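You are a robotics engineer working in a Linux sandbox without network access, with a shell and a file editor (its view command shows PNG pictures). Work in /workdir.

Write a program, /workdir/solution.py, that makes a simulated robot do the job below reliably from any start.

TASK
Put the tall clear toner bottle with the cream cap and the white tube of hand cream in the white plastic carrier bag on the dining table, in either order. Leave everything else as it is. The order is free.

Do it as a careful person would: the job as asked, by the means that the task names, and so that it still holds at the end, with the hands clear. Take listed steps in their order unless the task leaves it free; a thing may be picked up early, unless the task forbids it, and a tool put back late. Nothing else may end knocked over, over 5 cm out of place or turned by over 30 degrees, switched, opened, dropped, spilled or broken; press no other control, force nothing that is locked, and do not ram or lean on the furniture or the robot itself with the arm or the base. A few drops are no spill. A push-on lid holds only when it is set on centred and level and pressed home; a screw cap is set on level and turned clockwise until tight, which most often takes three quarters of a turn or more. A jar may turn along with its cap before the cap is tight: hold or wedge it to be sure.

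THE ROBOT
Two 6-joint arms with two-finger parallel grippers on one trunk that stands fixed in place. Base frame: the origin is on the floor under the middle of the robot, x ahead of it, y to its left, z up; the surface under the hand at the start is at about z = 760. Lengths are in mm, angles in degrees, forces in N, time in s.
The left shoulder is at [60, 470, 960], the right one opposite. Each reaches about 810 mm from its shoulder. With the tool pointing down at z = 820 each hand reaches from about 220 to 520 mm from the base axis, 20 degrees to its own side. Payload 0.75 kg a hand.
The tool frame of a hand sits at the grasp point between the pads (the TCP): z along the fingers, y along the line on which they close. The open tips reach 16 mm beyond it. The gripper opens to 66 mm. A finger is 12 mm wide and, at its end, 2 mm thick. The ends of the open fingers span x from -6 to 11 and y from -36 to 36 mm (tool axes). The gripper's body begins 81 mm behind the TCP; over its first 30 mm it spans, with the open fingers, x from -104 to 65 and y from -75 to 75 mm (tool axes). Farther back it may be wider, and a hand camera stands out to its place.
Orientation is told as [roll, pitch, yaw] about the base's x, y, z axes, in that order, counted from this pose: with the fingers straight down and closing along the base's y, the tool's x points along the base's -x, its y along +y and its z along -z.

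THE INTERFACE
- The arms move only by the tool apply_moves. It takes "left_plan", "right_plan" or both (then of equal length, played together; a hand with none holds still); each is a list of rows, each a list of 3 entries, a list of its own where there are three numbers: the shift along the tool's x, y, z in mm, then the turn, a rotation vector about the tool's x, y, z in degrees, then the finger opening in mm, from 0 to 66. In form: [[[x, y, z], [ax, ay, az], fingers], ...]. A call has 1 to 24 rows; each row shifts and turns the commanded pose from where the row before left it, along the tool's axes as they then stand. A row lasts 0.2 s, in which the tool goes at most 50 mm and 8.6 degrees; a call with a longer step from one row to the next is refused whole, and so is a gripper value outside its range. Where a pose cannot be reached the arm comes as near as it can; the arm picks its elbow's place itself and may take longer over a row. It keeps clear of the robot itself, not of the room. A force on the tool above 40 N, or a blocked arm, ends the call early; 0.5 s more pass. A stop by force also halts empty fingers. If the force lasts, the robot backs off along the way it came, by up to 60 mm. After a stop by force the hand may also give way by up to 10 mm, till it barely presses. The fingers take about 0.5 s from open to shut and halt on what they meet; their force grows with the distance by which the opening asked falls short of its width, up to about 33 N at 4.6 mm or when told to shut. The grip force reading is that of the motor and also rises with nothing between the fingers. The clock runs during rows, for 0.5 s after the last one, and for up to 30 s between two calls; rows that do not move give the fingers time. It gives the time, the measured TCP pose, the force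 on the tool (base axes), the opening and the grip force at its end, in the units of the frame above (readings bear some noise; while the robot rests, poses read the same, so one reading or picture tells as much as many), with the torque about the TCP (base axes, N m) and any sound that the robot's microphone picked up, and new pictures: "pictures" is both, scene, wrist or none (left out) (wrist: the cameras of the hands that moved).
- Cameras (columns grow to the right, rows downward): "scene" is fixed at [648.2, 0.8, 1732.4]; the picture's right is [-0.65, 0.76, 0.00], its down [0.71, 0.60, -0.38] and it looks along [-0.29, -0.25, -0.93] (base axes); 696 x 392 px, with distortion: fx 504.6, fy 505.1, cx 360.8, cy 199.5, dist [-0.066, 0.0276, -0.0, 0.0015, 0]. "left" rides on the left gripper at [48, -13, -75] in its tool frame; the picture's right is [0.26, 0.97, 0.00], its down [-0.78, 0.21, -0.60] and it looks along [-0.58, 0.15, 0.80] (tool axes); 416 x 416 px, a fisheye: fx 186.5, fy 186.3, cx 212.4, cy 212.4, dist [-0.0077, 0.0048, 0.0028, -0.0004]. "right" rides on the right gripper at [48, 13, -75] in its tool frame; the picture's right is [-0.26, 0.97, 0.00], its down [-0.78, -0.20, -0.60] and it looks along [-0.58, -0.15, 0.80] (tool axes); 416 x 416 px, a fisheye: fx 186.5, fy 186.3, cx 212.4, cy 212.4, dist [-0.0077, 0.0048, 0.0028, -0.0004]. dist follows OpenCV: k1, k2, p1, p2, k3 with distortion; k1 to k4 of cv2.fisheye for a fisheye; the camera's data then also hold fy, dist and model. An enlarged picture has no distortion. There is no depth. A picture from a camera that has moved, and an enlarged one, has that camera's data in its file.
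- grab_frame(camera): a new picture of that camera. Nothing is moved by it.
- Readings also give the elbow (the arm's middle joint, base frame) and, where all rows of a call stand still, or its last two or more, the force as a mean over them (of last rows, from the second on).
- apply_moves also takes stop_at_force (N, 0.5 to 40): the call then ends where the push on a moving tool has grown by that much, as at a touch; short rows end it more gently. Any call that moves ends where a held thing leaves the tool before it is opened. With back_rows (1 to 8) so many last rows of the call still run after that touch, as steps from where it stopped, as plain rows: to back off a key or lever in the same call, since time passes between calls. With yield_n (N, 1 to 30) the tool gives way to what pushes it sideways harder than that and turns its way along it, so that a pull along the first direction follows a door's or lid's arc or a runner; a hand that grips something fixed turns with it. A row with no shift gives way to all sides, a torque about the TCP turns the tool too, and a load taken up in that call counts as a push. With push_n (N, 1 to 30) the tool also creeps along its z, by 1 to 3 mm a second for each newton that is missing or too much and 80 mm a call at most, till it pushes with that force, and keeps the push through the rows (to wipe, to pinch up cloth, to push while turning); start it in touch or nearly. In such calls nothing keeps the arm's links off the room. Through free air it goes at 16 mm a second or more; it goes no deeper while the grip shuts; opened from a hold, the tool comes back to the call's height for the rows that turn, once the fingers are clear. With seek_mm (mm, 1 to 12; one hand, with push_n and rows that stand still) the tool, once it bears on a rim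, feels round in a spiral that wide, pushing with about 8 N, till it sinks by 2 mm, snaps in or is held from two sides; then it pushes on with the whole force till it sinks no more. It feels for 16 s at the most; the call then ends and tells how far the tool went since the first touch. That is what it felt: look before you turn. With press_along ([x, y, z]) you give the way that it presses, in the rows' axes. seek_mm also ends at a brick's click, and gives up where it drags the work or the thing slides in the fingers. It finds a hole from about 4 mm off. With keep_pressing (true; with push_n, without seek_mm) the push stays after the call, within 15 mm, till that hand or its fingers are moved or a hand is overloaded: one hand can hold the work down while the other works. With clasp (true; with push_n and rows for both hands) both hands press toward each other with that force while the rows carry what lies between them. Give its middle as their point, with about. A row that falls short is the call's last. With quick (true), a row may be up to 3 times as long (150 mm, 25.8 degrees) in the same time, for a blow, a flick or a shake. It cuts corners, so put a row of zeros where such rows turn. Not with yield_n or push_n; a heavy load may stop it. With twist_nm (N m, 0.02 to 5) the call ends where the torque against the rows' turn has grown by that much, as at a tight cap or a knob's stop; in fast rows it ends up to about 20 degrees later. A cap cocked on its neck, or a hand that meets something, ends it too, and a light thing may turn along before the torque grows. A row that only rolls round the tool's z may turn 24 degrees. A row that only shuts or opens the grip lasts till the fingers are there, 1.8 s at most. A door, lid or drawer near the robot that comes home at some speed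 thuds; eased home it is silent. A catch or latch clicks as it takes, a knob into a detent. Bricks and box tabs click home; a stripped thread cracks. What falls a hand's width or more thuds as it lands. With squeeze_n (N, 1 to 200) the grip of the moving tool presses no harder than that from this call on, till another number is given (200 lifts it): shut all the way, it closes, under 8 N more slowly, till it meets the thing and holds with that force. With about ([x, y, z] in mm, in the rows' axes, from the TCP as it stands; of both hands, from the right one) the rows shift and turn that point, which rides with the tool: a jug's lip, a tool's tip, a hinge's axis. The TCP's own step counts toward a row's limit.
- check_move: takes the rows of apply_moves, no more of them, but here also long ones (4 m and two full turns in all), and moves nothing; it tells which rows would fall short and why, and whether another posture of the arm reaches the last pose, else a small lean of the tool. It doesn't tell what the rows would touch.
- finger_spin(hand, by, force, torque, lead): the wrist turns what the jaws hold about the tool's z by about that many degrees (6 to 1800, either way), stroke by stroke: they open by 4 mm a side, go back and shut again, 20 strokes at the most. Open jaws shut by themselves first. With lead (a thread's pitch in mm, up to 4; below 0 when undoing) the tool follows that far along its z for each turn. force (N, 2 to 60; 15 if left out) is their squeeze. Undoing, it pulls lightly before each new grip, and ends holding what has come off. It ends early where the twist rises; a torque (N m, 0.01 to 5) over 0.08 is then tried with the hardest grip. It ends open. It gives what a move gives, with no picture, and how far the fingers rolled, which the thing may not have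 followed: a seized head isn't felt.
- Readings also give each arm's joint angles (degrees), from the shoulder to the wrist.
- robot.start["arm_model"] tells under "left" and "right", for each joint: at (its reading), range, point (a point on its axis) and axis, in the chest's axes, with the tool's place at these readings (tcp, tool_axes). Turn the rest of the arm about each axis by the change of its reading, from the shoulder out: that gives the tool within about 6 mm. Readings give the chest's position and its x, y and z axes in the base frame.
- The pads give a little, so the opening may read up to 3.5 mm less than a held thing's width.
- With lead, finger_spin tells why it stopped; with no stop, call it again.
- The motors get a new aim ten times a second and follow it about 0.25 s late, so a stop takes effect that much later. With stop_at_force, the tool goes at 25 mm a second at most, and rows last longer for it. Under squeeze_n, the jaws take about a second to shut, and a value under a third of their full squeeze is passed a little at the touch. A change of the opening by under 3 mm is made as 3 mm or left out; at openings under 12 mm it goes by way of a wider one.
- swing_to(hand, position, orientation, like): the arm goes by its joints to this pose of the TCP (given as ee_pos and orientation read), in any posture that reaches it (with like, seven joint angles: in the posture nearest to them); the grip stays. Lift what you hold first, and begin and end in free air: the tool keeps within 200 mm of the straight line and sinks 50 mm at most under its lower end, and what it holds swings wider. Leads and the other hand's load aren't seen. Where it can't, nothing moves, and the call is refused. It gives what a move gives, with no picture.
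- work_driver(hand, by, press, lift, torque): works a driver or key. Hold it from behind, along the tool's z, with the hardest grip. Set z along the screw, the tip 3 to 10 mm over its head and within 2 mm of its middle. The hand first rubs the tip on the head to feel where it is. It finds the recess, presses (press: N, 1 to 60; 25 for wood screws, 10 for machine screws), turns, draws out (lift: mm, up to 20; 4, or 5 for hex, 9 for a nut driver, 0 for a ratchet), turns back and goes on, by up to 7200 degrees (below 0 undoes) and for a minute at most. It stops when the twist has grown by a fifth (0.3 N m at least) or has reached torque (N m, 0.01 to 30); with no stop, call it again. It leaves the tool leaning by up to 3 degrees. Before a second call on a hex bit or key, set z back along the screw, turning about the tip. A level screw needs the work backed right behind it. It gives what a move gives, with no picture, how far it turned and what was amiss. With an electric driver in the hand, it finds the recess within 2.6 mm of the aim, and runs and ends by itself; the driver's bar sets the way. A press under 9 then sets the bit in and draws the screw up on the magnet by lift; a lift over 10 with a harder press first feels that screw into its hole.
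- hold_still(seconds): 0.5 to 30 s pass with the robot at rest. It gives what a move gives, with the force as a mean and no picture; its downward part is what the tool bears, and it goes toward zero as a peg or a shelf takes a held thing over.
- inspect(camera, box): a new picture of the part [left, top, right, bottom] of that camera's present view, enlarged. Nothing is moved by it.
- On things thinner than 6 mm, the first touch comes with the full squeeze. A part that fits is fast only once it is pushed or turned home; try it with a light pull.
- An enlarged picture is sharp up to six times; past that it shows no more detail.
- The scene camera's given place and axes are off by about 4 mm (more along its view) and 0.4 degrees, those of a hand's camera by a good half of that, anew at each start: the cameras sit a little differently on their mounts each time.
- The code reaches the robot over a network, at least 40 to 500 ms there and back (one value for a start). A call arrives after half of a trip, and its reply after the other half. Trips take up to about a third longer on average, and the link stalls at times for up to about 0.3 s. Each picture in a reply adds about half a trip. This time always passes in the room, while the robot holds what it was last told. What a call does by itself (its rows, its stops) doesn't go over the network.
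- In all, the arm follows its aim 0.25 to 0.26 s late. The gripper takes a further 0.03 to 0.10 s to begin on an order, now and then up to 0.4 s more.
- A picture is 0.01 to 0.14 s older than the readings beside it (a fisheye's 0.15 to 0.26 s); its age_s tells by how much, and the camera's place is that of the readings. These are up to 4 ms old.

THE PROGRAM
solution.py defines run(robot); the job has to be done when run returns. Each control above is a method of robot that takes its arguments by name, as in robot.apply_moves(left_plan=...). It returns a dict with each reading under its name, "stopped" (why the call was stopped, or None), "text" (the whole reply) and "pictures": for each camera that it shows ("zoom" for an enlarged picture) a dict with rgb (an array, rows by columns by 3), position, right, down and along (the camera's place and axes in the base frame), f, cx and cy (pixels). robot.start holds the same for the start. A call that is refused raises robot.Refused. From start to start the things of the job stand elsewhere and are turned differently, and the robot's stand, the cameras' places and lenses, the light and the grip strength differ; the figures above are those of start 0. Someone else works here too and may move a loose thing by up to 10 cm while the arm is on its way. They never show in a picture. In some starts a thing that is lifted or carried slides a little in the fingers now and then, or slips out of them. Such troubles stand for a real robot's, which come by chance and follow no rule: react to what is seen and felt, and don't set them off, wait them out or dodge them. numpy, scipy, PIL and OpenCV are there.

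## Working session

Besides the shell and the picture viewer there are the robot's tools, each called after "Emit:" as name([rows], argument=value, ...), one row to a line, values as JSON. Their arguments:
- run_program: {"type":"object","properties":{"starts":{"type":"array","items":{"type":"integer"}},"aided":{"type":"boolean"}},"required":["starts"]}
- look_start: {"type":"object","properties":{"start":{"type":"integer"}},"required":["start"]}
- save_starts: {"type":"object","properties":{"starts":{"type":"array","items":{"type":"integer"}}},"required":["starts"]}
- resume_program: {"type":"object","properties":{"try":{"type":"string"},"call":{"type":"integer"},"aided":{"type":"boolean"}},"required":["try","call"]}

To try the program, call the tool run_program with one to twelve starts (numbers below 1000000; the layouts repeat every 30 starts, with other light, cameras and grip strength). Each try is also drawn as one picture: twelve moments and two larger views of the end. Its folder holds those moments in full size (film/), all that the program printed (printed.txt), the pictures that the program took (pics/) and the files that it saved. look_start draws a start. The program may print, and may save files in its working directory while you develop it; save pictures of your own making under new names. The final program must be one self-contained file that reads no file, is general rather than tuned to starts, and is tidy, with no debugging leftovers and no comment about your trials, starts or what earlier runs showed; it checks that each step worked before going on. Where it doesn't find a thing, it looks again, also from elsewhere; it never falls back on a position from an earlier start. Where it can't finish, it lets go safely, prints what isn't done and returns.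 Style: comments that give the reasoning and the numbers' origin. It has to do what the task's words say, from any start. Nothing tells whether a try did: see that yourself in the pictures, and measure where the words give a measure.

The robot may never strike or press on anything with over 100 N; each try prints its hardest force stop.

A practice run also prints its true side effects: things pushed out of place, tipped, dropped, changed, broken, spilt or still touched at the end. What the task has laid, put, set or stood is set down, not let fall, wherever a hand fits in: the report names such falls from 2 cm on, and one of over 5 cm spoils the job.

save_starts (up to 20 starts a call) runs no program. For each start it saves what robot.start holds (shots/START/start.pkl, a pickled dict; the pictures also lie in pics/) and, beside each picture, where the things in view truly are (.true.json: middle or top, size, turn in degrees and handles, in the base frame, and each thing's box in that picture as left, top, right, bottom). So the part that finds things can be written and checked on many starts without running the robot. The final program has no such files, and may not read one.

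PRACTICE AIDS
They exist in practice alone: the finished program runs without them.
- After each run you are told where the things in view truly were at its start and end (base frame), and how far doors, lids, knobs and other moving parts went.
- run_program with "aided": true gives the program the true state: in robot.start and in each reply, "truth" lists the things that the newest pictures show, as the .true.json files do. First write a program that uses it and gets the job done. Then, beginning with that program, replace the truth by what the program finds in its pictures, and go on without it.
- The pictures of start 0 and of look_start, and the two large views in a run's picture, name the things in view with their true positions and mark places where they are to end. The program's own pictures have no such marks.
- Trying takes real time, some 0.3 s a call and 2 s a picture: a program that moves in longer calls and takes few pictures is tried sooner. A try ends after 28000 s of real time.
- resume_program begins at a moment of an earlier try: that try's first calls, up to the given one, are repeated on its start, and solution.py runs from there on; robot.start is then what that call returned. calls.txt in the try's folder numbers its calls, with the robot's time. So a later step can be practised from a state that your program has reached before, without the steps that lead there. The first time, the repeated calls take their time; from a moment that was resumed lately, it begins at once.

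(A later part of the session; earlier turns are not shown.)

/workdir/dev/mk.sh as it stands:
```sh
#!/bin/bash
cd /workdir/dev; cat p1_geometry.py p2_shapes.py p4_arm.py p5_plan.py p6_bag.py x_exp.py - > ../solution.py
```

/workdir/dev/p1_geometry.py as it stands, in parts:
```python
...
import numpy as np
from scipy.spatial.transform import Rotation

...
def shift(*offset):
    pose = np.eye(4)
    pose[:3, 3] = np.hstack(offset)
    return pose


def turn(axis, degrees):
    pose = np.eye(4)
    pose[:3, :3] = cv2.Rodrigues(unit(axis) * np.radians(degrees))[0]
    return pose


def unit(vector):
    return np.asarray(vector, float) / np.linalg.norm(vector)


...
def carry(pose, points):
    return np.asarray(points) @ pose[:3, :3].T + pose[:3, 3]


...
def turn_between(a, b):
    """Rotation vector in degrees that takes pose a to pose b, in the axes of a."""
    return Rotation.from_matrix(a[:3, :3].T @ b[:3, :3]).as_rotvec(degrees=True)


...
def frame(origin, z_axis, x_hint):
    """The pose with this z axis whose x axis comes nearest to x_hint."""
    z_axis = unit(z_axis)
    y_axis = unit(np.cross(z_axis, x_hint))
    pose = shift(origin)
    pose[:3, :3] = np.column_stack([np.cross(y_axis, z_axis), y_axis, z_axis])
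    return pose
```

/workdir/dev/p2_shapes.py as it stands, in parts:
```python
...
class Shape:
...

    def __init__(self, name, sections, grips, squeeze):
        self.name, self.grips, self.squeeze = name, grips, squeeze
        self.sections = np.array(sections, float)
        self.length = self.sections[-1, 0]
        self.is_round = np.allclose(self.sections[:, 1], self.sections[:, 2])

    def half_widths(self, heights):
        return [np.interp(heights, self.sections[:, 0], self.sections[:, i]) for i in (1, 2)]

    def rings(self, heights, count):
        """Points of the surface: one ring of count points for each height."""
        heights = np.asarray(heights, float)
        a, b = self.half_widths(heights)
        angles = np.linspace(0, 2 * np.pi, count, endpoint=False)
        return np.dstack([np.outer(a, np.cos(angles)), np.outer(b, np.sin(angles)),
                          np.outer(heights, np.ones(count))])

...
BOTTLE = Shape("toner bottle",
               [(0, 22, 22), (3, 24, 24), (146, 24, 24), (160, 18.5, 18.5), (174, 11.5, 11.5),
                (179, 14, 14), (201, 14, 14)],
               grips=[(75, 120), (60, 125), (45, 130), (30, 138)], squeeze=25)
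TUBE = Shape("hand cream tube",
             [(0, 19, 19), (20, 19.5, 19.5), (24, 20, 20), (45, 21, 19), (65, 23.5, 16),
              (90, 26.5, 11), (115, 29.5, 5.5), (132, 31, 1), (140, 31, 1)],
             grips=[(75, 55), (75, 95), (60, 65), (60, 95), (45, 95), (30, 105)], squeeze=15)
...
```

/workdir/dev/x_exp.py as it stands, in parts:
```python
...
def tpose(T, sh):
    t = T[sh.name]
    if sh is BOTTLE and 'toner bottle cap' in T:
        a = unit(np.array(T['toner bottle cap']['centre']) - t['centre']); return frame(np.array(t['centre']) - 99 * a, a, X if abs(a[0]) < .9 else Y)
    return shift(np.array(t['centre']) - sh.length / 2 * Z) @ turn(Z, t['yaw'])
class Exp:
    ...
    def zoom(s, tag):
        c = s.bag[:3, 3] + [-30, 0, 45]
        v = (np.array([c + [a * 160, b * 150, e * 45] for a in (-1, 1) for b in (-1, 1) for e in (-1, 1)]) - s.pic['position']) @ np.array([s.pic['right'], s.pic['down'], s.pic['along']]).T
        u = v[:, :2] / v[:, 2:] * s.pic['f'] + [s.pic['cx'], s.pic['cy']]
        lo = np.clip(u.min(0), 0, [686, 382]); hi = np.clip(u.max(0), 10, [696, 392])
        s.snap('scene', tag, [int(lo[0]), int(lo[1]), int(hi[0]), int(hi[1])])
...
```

View /workdir/tmp/a.png

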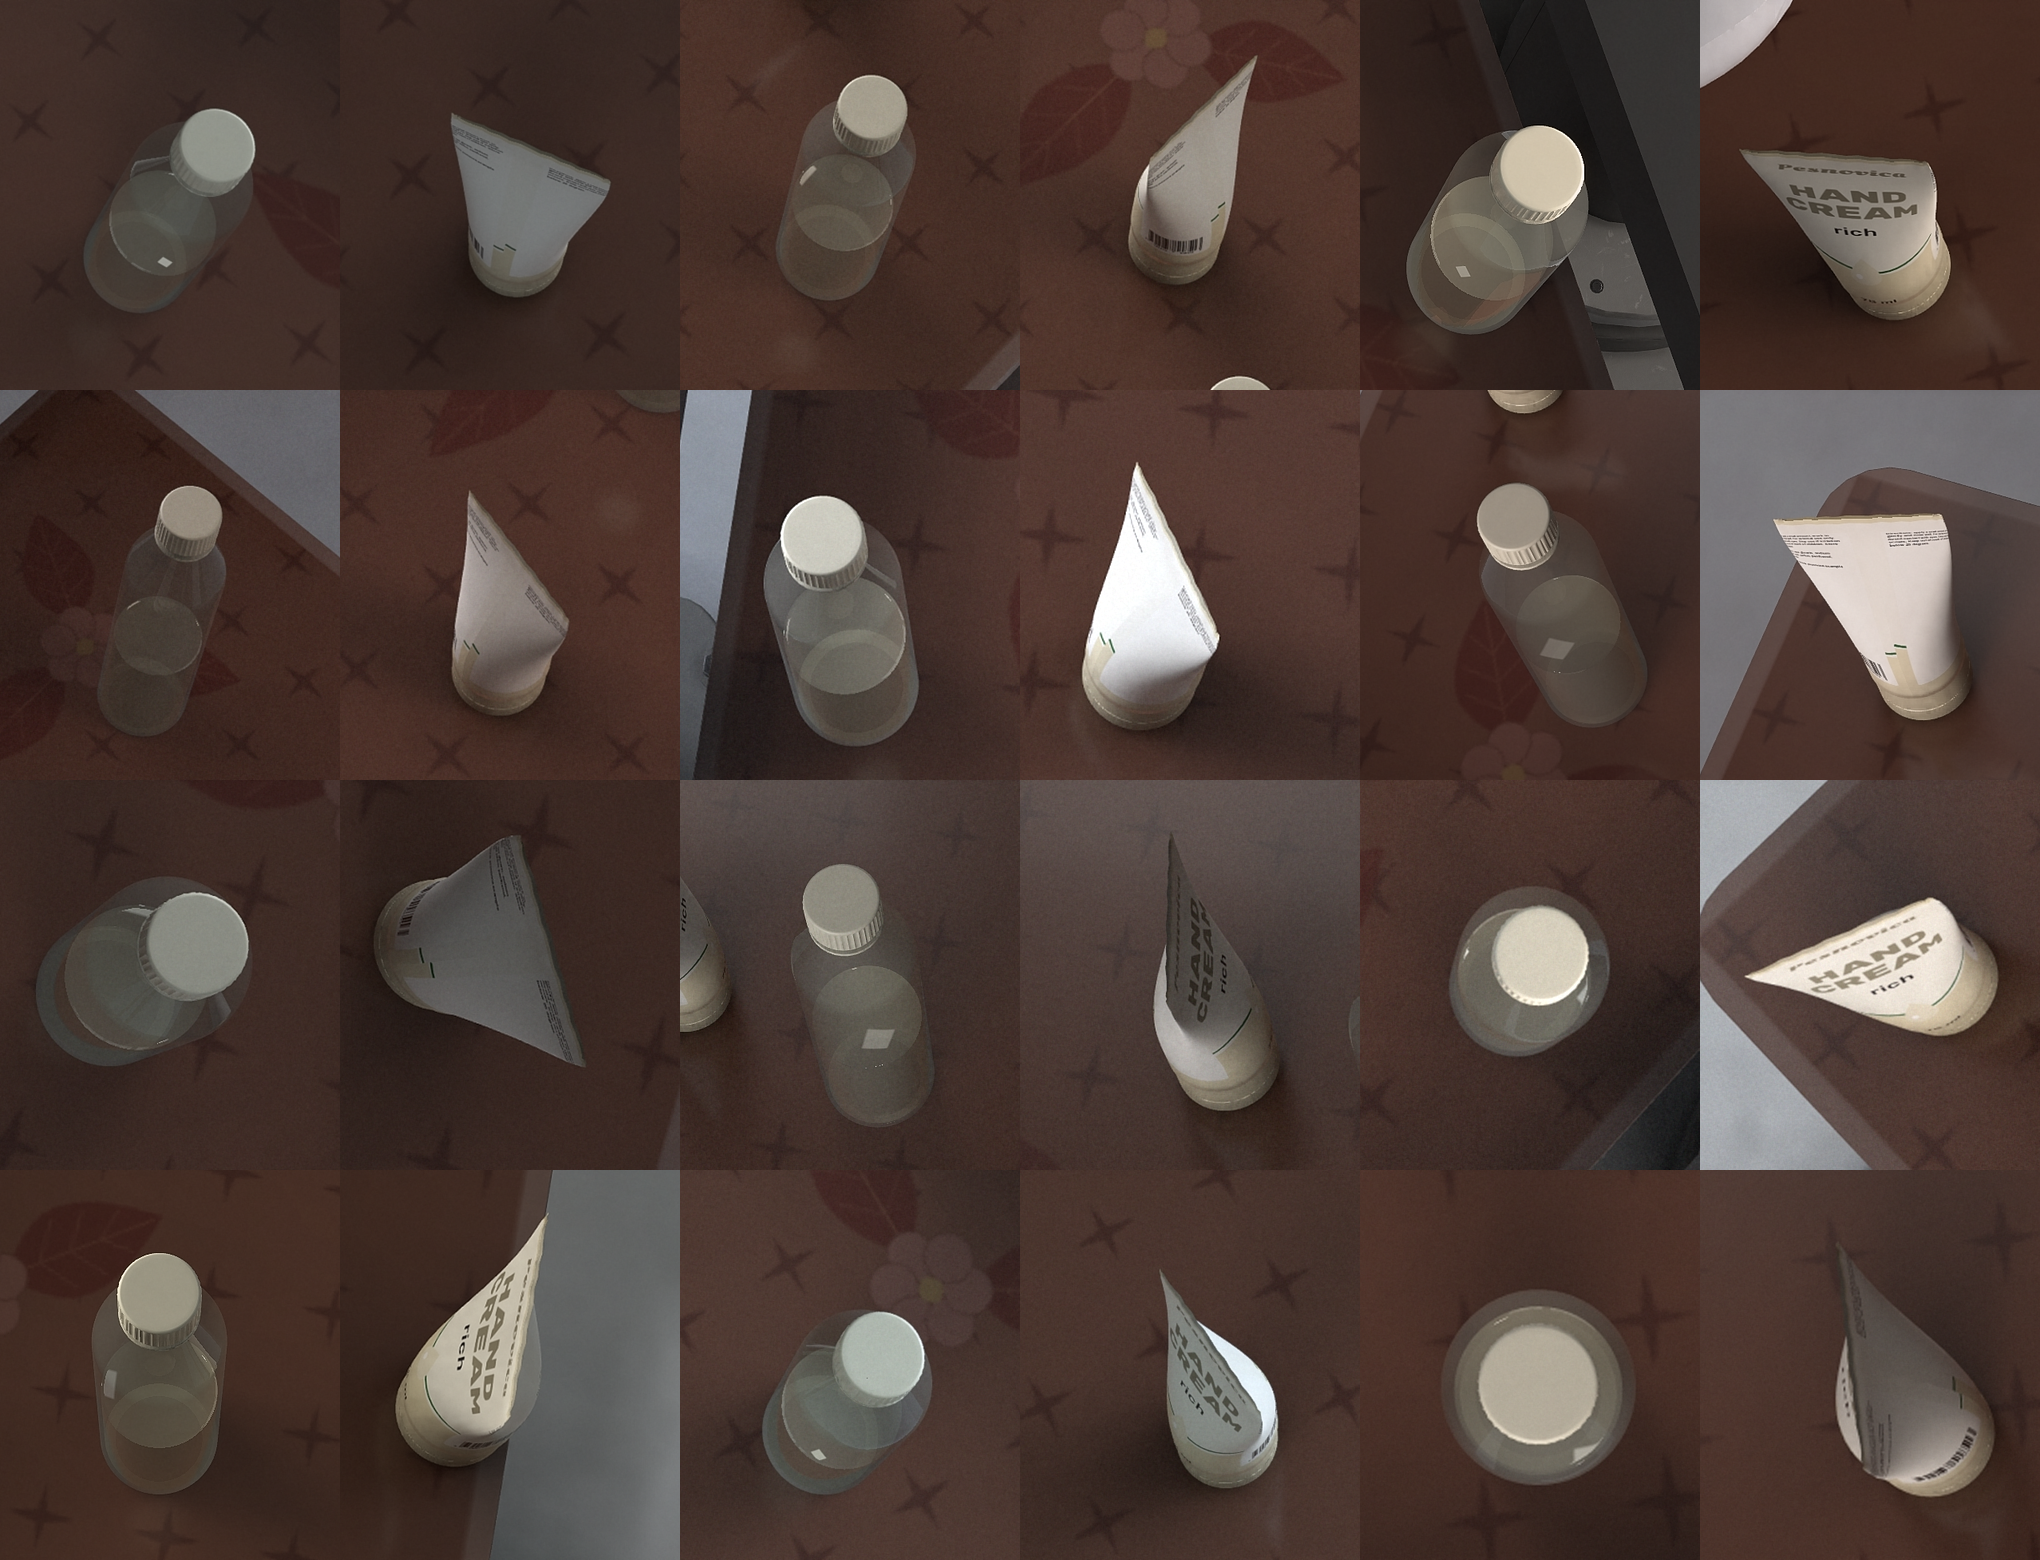

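View /workdir/tmp/b.png

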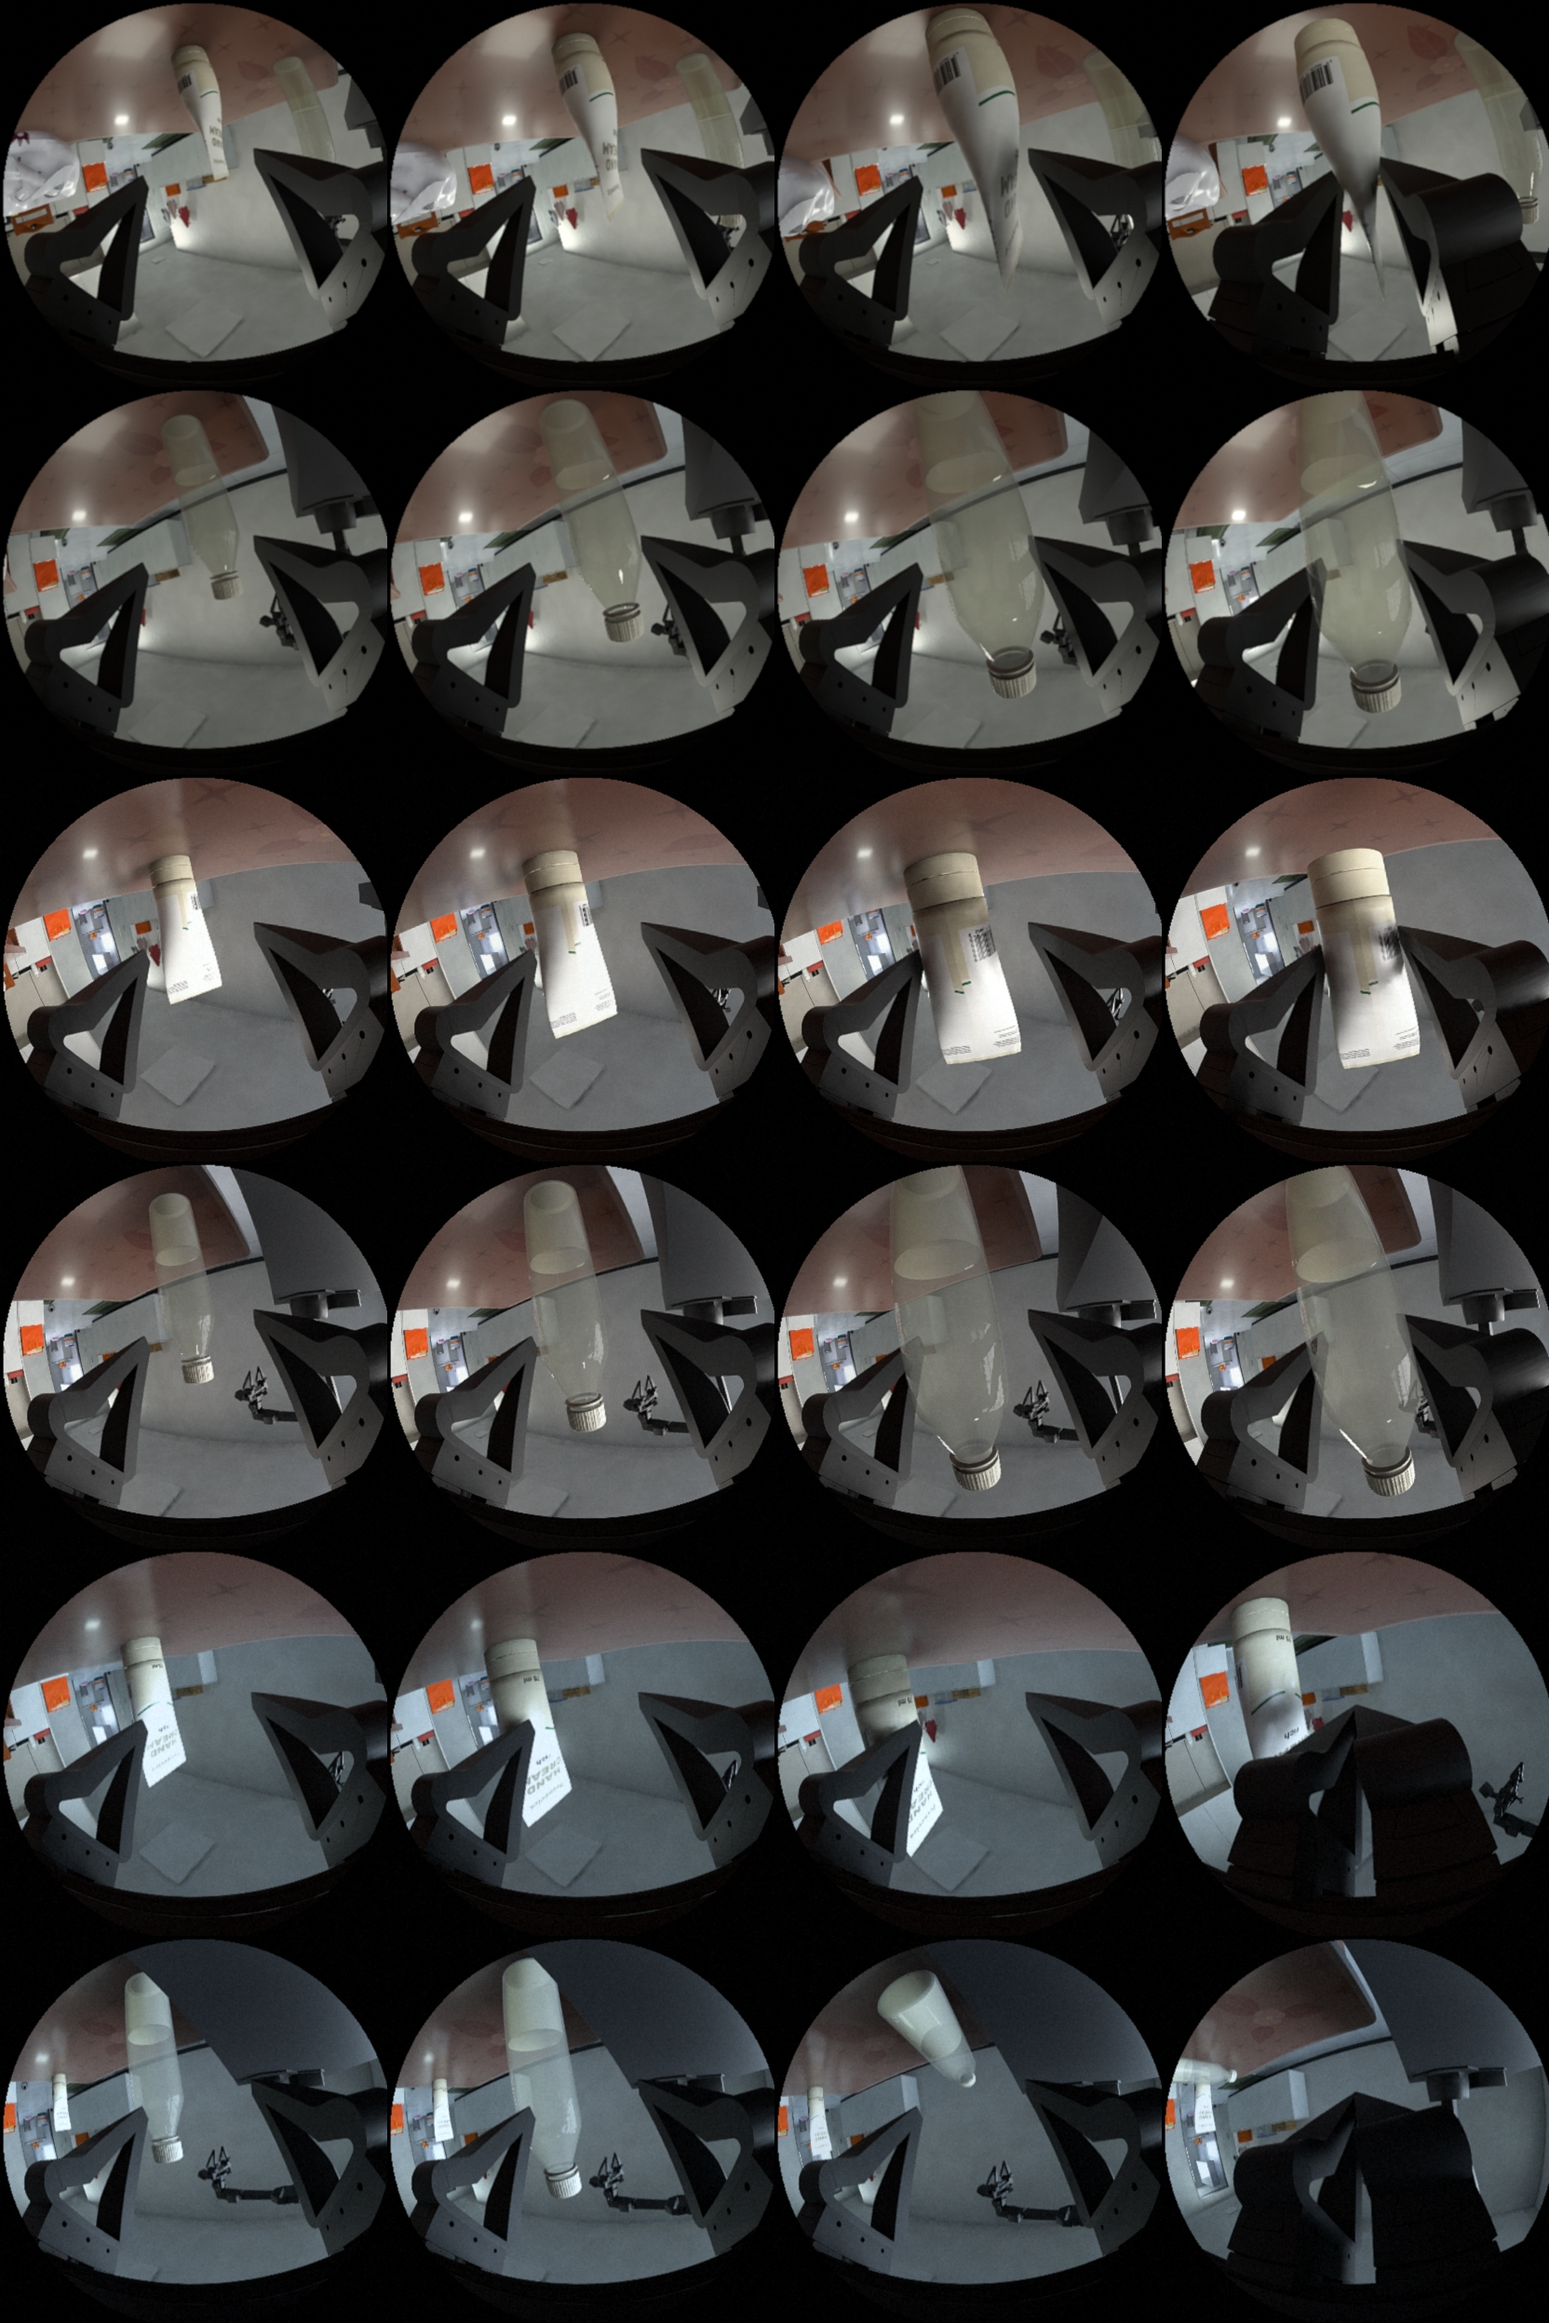

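```bash
cd /workdir; cat > dev/p3_see.py <<'EOF'


# ------------------------------------------------------------------------------- pictures

class Picture:
    """A picture with its camera's model and the directions of its edges."""

    def __init__(self, data, grain=1.0):
        self.data, self.rgb, self.eye = data, data["rgb"], np.array(data["position"], float)
        self.axes = np.array([data["right"], data["down"], data["along"]], float)
        self.size = np.array(self.rgb.shape[1::-1])
        # Logarithms make an edge in the shade count as much as one in the light.
        red, green, blue = np.log(blur(self.rgb.astype(np.float32), grain) + 8).transpose(2, 0, 1)
        self.light, self.redness = (red + green + blue) / 3, red - green
        layers = np.dstack([self.light, 1.5 * self.redness, 1.5 * (green - blue)])
        dy, dx = np.gradient(layers, axis=(0, 1))
        power = (dx**2 + dy**2).sum(2)
        # Doubled angles, so that dark-to-light and light-to-dark agree.  The length goes to 1
        # for all edges well over the grain, so the clear bottle's faint ones count in full.
        self.edges = ((dx + 1j * dy)**2).sum(2) / (power + 6 * np.median(power[power > 1e-9]))
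        self.edges = self.edges.astype(np.complex64)
        self.blurred = {}

    def project(self, points):
        x, y, z = np.moveaxis((np.asarray(points) - self.eye) @ self.axes.T, -1, 0)
        data = self.data
        k = data.get("dist", np.zeros(5))
        if data.get("model") == "fisheye":
            radius = np.hypot(x, y) + 1e-9
            angle = np.arctan2(radius, z)
            scale = angle * np.polyval([*k[::-1], 1], angle**2) / radius
            x, y = x * scale, y * scale
        else:
            x, y = x / z, y / z
            r2 = x * x + y * y
            scale = 1 + r2 * (k[0] + r2 * (k[1] + r2 * k[4]))
            x, y = (x * scale + 2 * k[2] * x * y + k[3] * (r2 + 2 * x * x),
                    y * scale + 2 * k[3] * x * y + k[2] * (r2 + 2 * y * y))
        return np.stack([data["f"] * x + data["cx"], data.get("fy", data["f"]) * y + data["cy"]], -1)

    def pixels_per_mm(self, point):
        return self.data["f"] / np.linalg.norm(point - self.eye)

    def sample(self, image, pixels):
        """The image's values at these pixels; zero outside it."""
        index = np.rint(pixels).astype(int)
        inside = np.all((index >= 0) & (index < self.size), -1)
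        index[~inside] = 0
        return image[index[..., 1], index[..., 0]] * inside

    def edges_within(self, pixels):
        key = round(pixels * 2) / 2
        if key not in self.blurred:
            self.blurred[key] = blur(self.edges.real, key) + 1j * blur(self.edges.imag, key)
        return self.blurred[key]


def blur(image, sigma):
    return cv2.GaussianBlur(np.ascontiguousarray(image), (0, 0), max(sigma, 0.1))


def outline(picture, rings, pose, count):
    """Points of the rings that lie on their outline in the picture, and its doubled normals."""
    pixels = picture.project(carry(pose, rings))
    low, span = pixels.min((0, 1)), np.ptp(pixels, axis=(0, 1))
    pixels = ((pixels - low) * 240 / span.max() + 2).astype(np.float32)
    canvas = np.zeros((245, 245), np.uint8)
    for i in range(len(pixels) - 1):
        hull = cv2.convexHull(pixels[i:i + 2].reshape(-1, 2))
        cv2.fillConvexPoly(canvas, np.rint(hull).astype(np.int32), 1)
    line = max(cv2.findContours(canvas, cv2.RETR_EXTERNAL, cv2.CHAIN_APPROX_NONE)[0], key=len)[:, 0]
    picks = np.linspace(0, len(line), count, endpoint=False).astype(int)
    tangents = (line[(picks + 5) % len(line)] - line[picks - 5]) @ [1, 1j]
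    nearest = cKDTree(pixels.reshape(-1, 2)).query(line[picks])[1]
    return rings.reshape(-1, 3)[nearest], -np.exp(2j * np.angle(tangents))


def agreement(picture, contour, poses, slack):
    """For each pose, how well the picture's edges run along the contour: from -1 to 1."""
    points, normals = contour
    placed = points @ poses[:, :3, :3].transpose(0, 2, 1) + poses[:, None, :3, 3]
    edges = picture.sample(picture.edges_within(slack), picture.project(placed))
    return (edges * normals.conj()).real.mean(1)


def nudged(pose, pivot, steps):
    """The pose shifted by steps[:, :3] and turned by steps[:, 3:] about pivot, in base axes."""
    moves = np.tile(np.eye(4), (len(steps), 1, 1))
    moves[:, :3, :3] = Rotation.from_rotvec(steps[:, 3:], degrees=True).as_matrix()
    moves[:, :3, 3] = steps[:, :3] + pivot - moves[:, :3, :3] @ pivot
    return moves @ pose


def fit(picture, shape, guess, spread, draws=20000, keep=6):
    """The best (agreement, pose) near a guess that is off by about spread: 3 shifts, 3 turns."""
    random = np.random.default_rng(0)
    spread = np.array(spread, float)
    pivot = carry(guess, [0, 0, shape.length / 2])
    scale = picture.pixels_per_mm(pivot)

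    def rate(steps, contour, slack):
        poses = nudged(guess, pivot, steps * spread)
        return agreement(picture, contour, poses, slack * scale) - 0.004 * (steps**2).sum(1)

    steps = random.normal(size=(draws, 6)) * (spread > 0)
    steps = steps[np.argsort(-rate(steps, shape.contour(picture, guess, 50), 2.5))[:200]]
    results = []
    # Steps in units of a millimetre or a degree, but never wider than the spread itself.
    unit_step = np.minimum(1, np.array([3, 3, 3, 2, 2, 4]) / np.maximum(spread, 1e-6)) * (spread > 0)
    while len(steps) and len(results) < keep:
        step = steps[0]
        steps = steps[np.abs((steps - step) * spread).max(1) > 8]
        for size, slack in ((1.5, 2), (1, 1.5), (1, 1), (0.6, 1), (0.4, 0.6), (0.25, 0.6)):
            contour = shape.contour(picture, nudged(guess, pivot, step[None] * spread)[0], 100)
            for _ in range(2):
                tries = step + random.normal(size=(200, 6)) * unit_step * size
                step = tries[np.argsort(-rate(tries, contour, slack))[:10]].mean(0)
        results.append((rate(step[None], contour, slack)[0], nudged(guess, pivot, step[None] * spread)[0]))
    return max(results, key=lambda result: result[0])
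EOF
python3 - <<'EOF'
import re
s=open('/workdir/dev/p1_geometry.py').read()
s=s.replace("from scipy.spatial.transform import Rotation","from scipy.spatial import cKDTree\nfrom scipy.spatial.transform import Rotation")
open('/workdir/dev/p1_geometry.py','w').write(s)
s=open('/workdir/dev/p2_shapes.py').read()
s=s.replace('''    def __init__(self, name, sections, grips, squeeze):''','''    def __init__(self, name, sections, grips, squeeze, cap_from=None):''')
s=s.replace('''self.sections[:, 2])

    def half''','''self.sections[:, 2])
        heights = np.union1d(self.sections[:, 0], np.arange(0, self.length, 8))
        self.parts = [(self.rings(heights, 36), 1.0)]
        if cap_from:
            self.parts.append((self.rings(np.linspace(cap_from, self.length, 4), 36), 0.3))

    def contour(self, picture, pose, count):
        lines = [outline(picture, rings, pose, int(count * share)) for rings, share in self.parts]
        return [np.concatenate(column) for column in zip(*lines)]

    def half''')
s=s.replace("squeeze=25)","squeeze=25, cap_from=179)")
open('/workdir/dev/p2_shapes.py','w').write(s)
EOF
cat > tmp/lib.py <<'EOF'
import pickle, sys, time, json, glob, os
src=''.join(open('/workdir/dev/'+f).read() for f in sorted(os.listdir('/workdir/dev')) if f[0]=='p' and f.endswith('.py'))
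exec(compile(src,'parts','exec'))
np.set_printoptions(precision=1, suppress=True, linewidth=170)
def tpose(T, sh):
    t = T[sh.name]
    if sh is BOTTLE and 'toner bottle cap' in T:
        a = unit(np.array(T['toner bottle cap']['centre']) - t['centre']); return frame(np.array(t['centre']) - 99 * a, a, X if abs(a[0]) < .9 else Y)
    return shift(np.array(t['centre']) - sh.length / 2 * Z) @ turn(Z, t['yaw'])
def draw(pic, items, text='', gain=1.3):
    im=np.clip(pic.rgb[...,::-1]*gain,0,255).astype(np.uint8).copy()
    for sh,pose,col in items:
        pts=pic.project(carry(pose,sh.contour(pic,pose,100)[0]))
        for u in pts: cv2.circle(im,(int(round(u[0])),int(round(u[1]))),1,col,-1)
    for i,t in enumerate(text.split('\n')): cv2.putText(im,t,(3,14+15*i),0,0.45,(0,255,255),1)
    return im
def sheet(ims,cols,out='/workdir/tmp/a.png',scale=1):
    h=max(i.shape[0] for i in ims); w=max(i.shape[1] for i in ims)
    M=np.zeros(((len(ims)+cols-1)//cols*h,cols*w,3),np.uint8)
    for k,i in enumerate(ims): M[k//cols*h:k//cols*h+i.shape[0],k%cols*w:k%cols*w+i.shape[1]]=i
    if scale!=1: M=cv2.resize(M,None,fx=scale,fy=scale,interpolation=cv2.INTER_AREA)
    cv2.imwrite(out,M)
EOF
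cat > tmp/f1.py <<'EOF'
exec(open('/workdir/tmp/lib.py').read())
ims=[]
for s in [0,4,6,8,10,12,13,14,18,22,23,24]:
    L=pickle.load(open(f'runs/005_start{s}/log.pkl','rb'))
    T={}
    for tag,cam,r,last in L: T.update({t['name']:t for t in r['truth']})
    for tag,cam,r,last in L:
        if tag in('bottle','tube'):
            sh=BOTTLE if tag=='bottle' else TUBE; P=tpose(T,sh)
            t=time.time(); pic=Picture(r['pictures']['zoom'],1.8)
            sc,Q=fit(pic,sh,P,[10,10,2,0,0,0 if sh is BOTTLE else 15],draws=3000)
            t=time.time()-t
            o=TUBE if sh is BOTTLE else BOTTLE
            so=max(fit(pic,o,P@turn(Z,a),[15,15,2,0,0,0 if o is BOTTLE else 30],draws=3000,keep=2)[0] for a in (0,60,120))
            print(s,tag,'%.2f other %.2f'%(sc,so),(Q-P)[:3,3],'%.0f'%turn_between(P,Q)[2],'%.1fs'%t)
            ims.append(draw(pic,[(sh,Q,(0,255,0))],'%d %.2f'%(s,sc))[:,178:518])
sheet(ims,6)
EOF
python3 tmp/f1.py
```

```text
0 bottle 0.84 other 0.47 [-6.2  5.   0.2] 0 0.1s
0 tube 0.93 other 0.19 [-4.8  5.2  1. ] 1 0.1s
4 bottle 0.82 other 0.40 [-5.9 10.1 -0.3] 0 0.1s
4 tube 0.82 other 0.20 [-6.2  9.6  1.2] -0 0.1s
6 bottle 0.84 other 0.52 [5.9 3.4 0.2] 0 0.1s
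6 tube 0.92 other 0.29 [ 5.2  2.8 -0.1] 0 0.1s
8 bottle 0.84 other 0.39 [ 5.5 -3.6  0.5] 0 0.1s
8 tube 0.87 other 0.27 [ 6.7 -4.7 -0.2] 1 0.1s
10 bottle 0.83 other 0.43 [-7.9 -6.2  0.3] 0 0.1s
10 tube 0.83 other 0.24 [-8.1 -7.8  0.7] -0 0.1s
12 bottle 0.87 other 0.46 [-0.8 -3.7  0.8] 0 0.1s
12 tube 0.92 other 0.18 [-1.6 -5.  -0.5] 2 0.1s
13 bottle 0.73 other 0.29 [-6.4 -3.4 -1.7] 0 0.1s
13 tube 0.82 other 0.14 [-6.2 -4.7 -0.7] -0 0.1s
14 bottle 0.67 other 0.33 [-2.2  2.4 -0.1] 0 0.1s
14 tube 0.66 other 0.13 [-3.3  2.6 -0.2] -0 0.1s
18 bottle 0.71 other 0.30 [ 3.5 -6.2 -0.9] 0 0.1s
18 tube 0.92 other 0.30 [ 4.8 -7.5 -0.7] -0 0.1s
22 bottle 0.87 other 0.49 [-5.5  4.7 -0.1] 0 0.1s
22 tube 0.71 other 0.17 [-4.9  4.   0.8] -0 0.1s
23 bottle 0.81 other 0.37 [-2.9  7.  -0.8] 0 0.1s
23 tube 0.86 other 0.18 [-3.5  8.7  0.6] 2 0.1s
24 bottle 0.77 other 0.36 [-3.4 -0.8 -1.3] 0 0.1s
24 tube 0.72 other 0.19 [-5.1 -1.4  0.8] -1 0.1s
```

View /workdir/tmp/a.png

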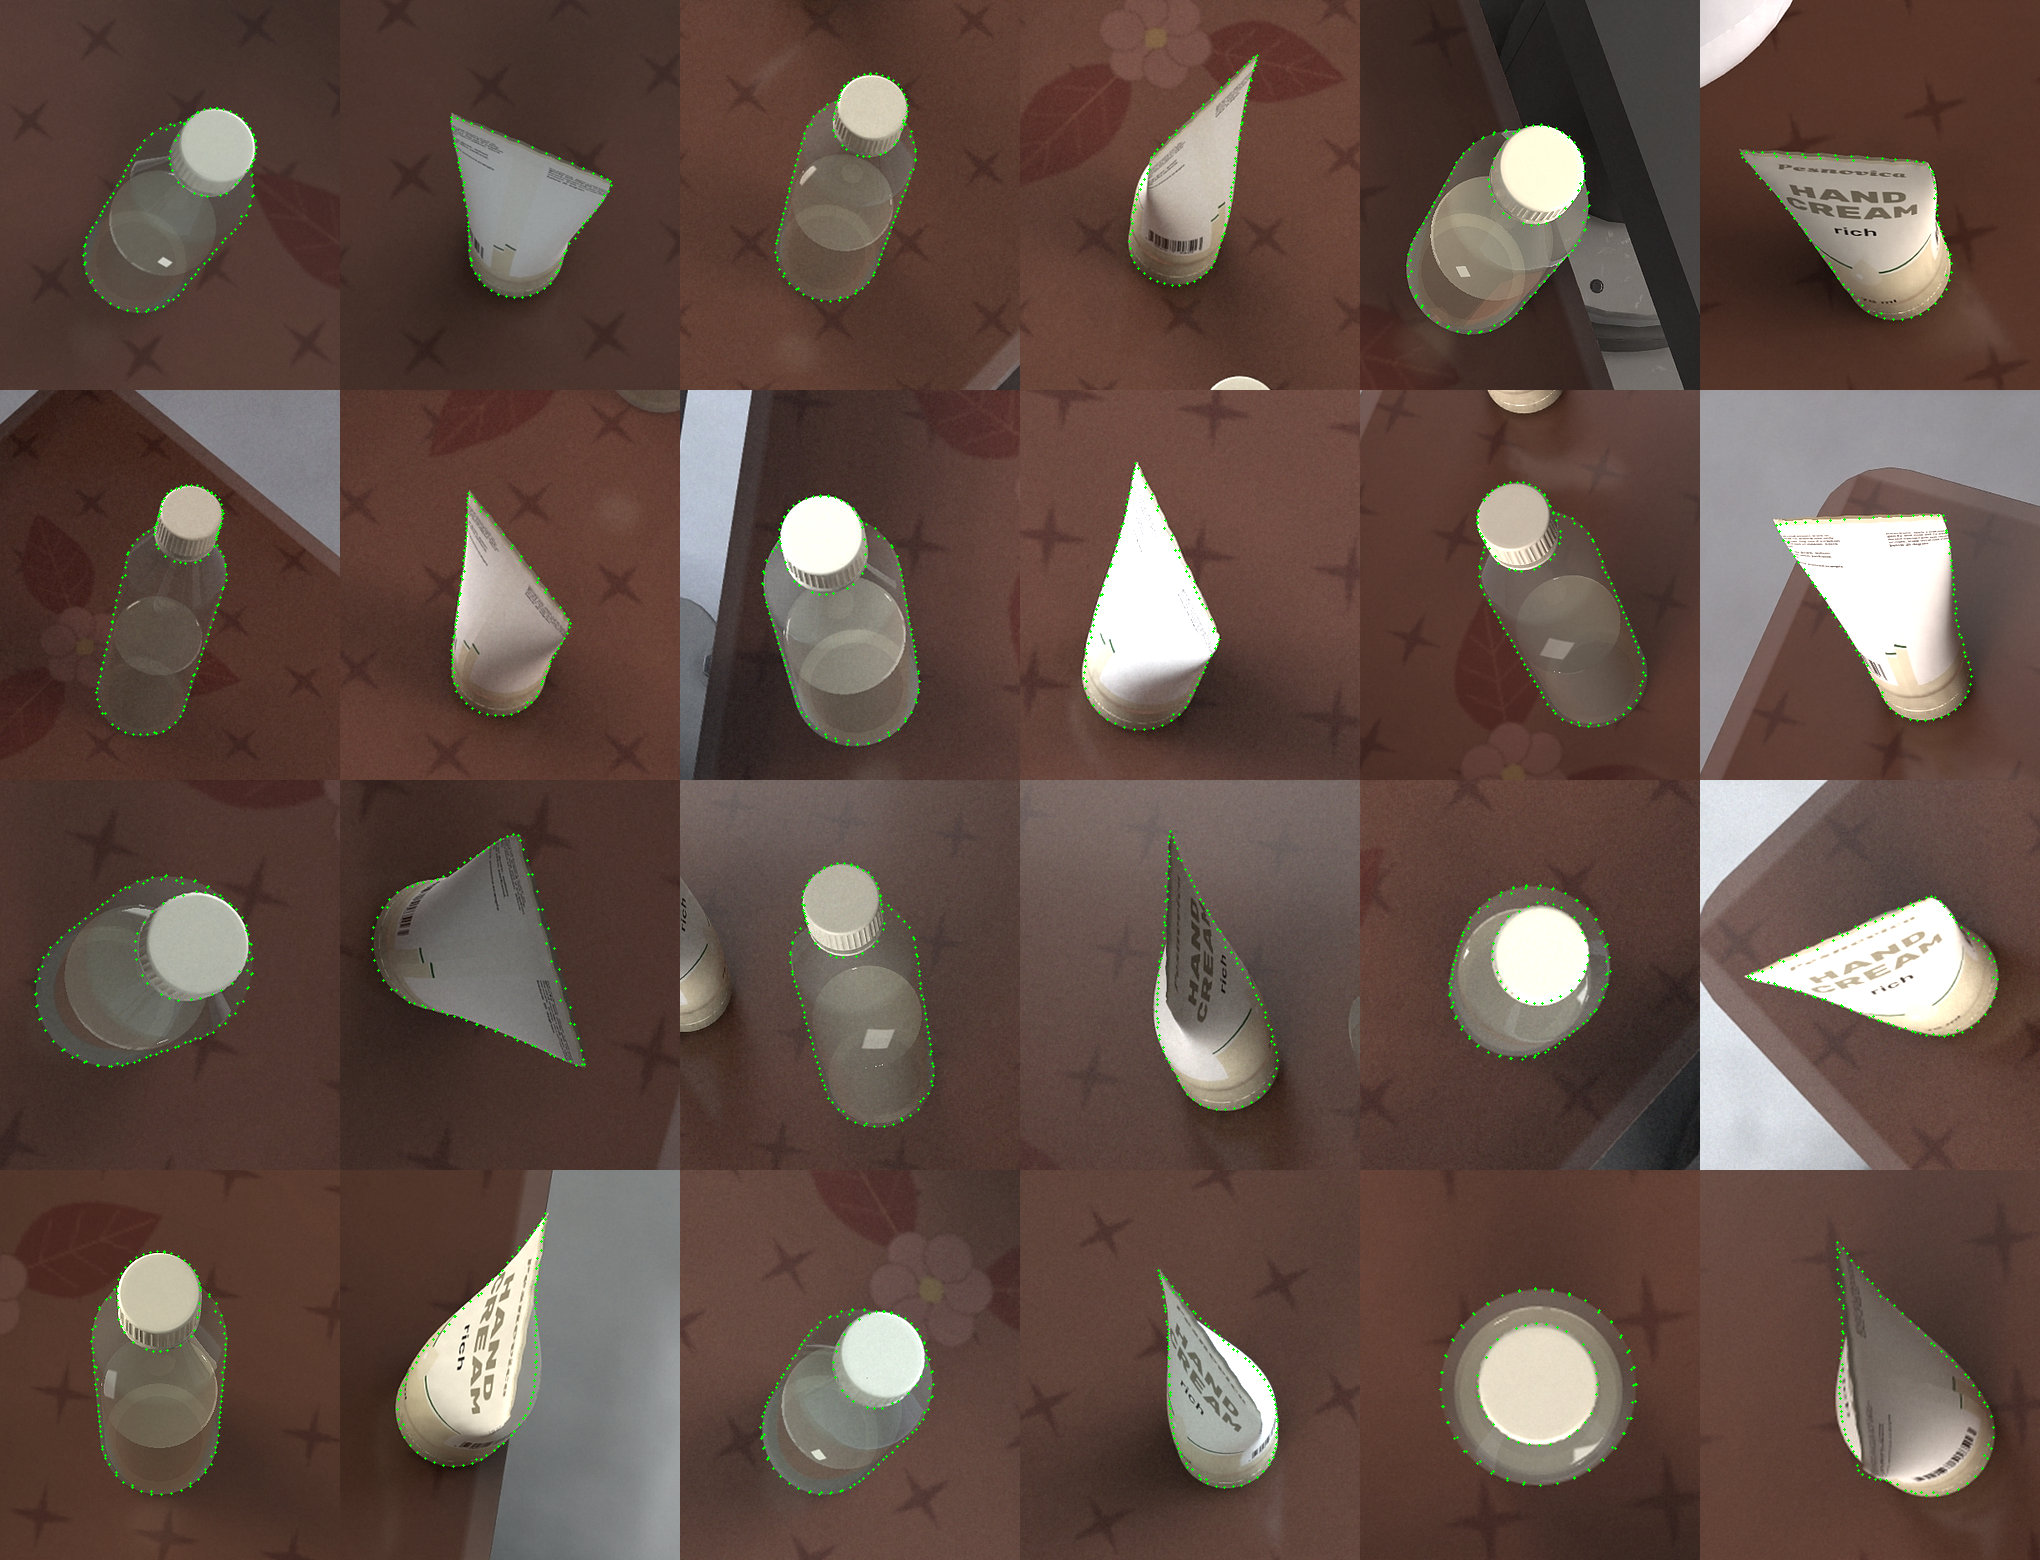

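```bash
cd /workdir; cat > tmp/f2.py <<'EOF'
exec(open('/workdir/tmp/lib.py').read())
ims=[]
for s in [7,10,17]:
    L=pickle.load(open(f'runs/009_start{s}/log.pkl','rb'))
    T={}
    for tag,cam,r,poses in L:
        T.update({t['name']:t for t in r['truth']})
        if cam=='right' and ('back' in tag or 'held' in tag):
            sh=BOTTLE if 'bottle' in tag else TUBE; P=tpose(T,sh)
            t=time.time(); pic=Picture(r['pictures']['right'],1.0)
            sc,Q=fit(pic,sh,P,[15,15,10,3,3,0 if sh is BOTTLE else 6],draws=30000)
            t=time.time()-t
            tool=poses['right']
            m=lambda A:carry(A,[0,0,100])
            print(s,tag,'%.2f'%(sc),'base',m(Q)-m(P),P[:3,:3]@turn_between(P,Q),'tool',tool[:3,:3].T@(m(Q)-m(P)),tool[:3,:3].T@P[:3,:3]@turn_between(P,Q),'%.1fs'%t, r.get('right_joint angles'))
            ims.append(draw(pic,[(sh,P,(0,0,255)),(sh,Q,(0,255,0))],'%d %.2f'%(s,sc)))
sheet(ims,4)
EOF
python3 tmp/f2.py
```

```text
7 hand cream tube back 90 0.61 base [-15.2   7.2  -4.7] [-0.2 -0.8  1.3] tool [ 5.6 16.5 -0.3] [-0.7 -0.3 -1.3] 0.4s None
7 hand cream tube back 45 0.49 base [-16.8   3.9  -2.9] [ 1.  -1.8 -2.3] tool [ 5.8 15.8 -4.4] [ 2.4 -1.9  0.4] 0.3s None
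7 hand cream tube back 0 0.40 base [-11.4   7.4  -3.8] [-1.3  0.8 -2.7] tool [ 3.7 13.6  1.1] [2.4 1.5 1.2] 0.3s None
7 hand cream tube held 0.41 base [-13.6   7.1  -0.8] [-1.7 -0.8 -2.4] tool [ 1.9 15.1 -1.7] [ 2.9  0.9 -0.1] 0.3s None
7 toner bottle back 90 0.44 base [-12.9   3.7  -5.5] [-1.  -1.2  0. ] tool [ 5.5 13.4  1.4] [ 0.8  0.5 -1.3] 0.4s None
7 toner bottle back 45 0.43 base [-12.4   4.4  -4.5] [-1.9 -0.9  0. ] tool [ 4.3 13.1  1.6] [ 0.8  1.4 -1.4] 0.3s None
7 toner bottle back 0 0.34 base [-10.9   8.1  -3.9] [ 0.6 -1.2  0. ] tool [ 1.8 13.2  4.7] [ 0.4 -1.  -0.8] 0.3s None
7 toner bottle held 0.33 base [-8.8  9.8 -1.9] [ 1.2 -1.7  0. ] tool [-1.2 12.   5.7] [ 0.6 -1.8 -0.9] 0.4s None
10 hand cream tube back 90 0.65 base [ 12.9 -12.3  -2.6] [ 2.2  2.4 -1.4] tool [  3.2 -17.7  -1.5] [ 0.6 -0.3  3.5] 0.3s None
10 hand cream tube back 45 0.63 base [ 12.  -11.1  -3.6] [3.  2.3 0.9] tool [  3.8 -16.2  -0.7] [-1.8 -1.   3.3] 0.2s None
10 hand cream tube back 0 0.57 base [11.9 -9.8 -1.1] [ 1.2  3.4 -2.6] tool [  1.2 -15.4  -0.4] [1.6 1.  4. ] 0.3s None
10 hand cream tube held 0.56 base [ 11.  -10.    0.2] [ 2.2  3.  -2.3] tool [  0.1 -14.8  -1.4] [1.2 0.1 4.2] 0.3s None
10 toner bottle back 90 0.46 base [ 5.5 -9.  -2. ] [1.4 2.6 0. ] tool [ 4.9 -8.5 -4.3] [-1.5 -0.2  2.5] 0.3s None
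10 toner bottle back 45 0.38 base [ 5.7 -7.6 -2.3] [1.7 2.1 0. ] tool [ 4.5 -8.1 -3.1] [-1.3 -0.8  2.2] 0.3s None
10 toner bottle back 0 0.24 base [ 7.5 -3.   3.3] [1.1 3.2 0. ] tool [-2.9 -8.1 -1.5] [-1.7  0.2  2.9] 0.4s None
10 toner bottle held 0.33 base [ 5.9 -4.2  1.7] [ 0.5  2.6 -0. ] tool [-0.6 -7.  -2.3] [-1.3  0.5  2.2] 0.3s None
17 hand cream tube back 90 0.57 base [ 37.  -38.3  -6. ] [ 2.6  4.  -4.1] tool [  7.1 -53.   -2.9] [2.8 0.6 5.7] 0.3s None
17 hand cream tube back 45 0.50 base [ 34.  -33.7  -5.4] [ 2.8  4.3 -4.8] tool [  6.1 -47.7  -2.1] [3.4 0.6 6.2] 0.3s None
17 hand cream tube back 0 0.39 base [ 30.8 -33.4  -5.9] [ 2.8  5.2 -4.5] tool [  7.3 -45.1  -3.6] [2.8 1.3 6.8] 0.3s None
17 hand cream tube held 0.27 base [ 27.4 -31.2  -7.6] [ 4.5  2.4 -1.5] tool [  9.  -41.   -3.7] [ 0.2 -1.9  5. ] 0.3s None
17 toner bottle back 90 0.42 base [ 30.8 -22.7  -4.5] [2.5 1.8 0. ] tool [  9.9 -36.3  -8.1] [-1.2 -1.8  2.2] 0.3s None
17 toner bottle back 45 0.40 base [ 26.3 -17.9  -4.4] [ 2.4  3.6 -0. ] tool [  8.  -30.6  -5.4] [-2.1 -1.2  3.6] 0.4s None
17 toner bottle back 0 0.26 base [ 17.2  10.6 -17.8] [5.6 0.8 0. ] tool [  7.6 -13.   22.3] [-1.3 -5.1  2.2] 0.3s None
17 toner bottle held 0.21 base [-7.4  1.  -4.6] [ 2.9 -0.4  0. ] tool [4.7 7.4 1.1] [-0.3 -2.9  0.5] 0.3s None
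```

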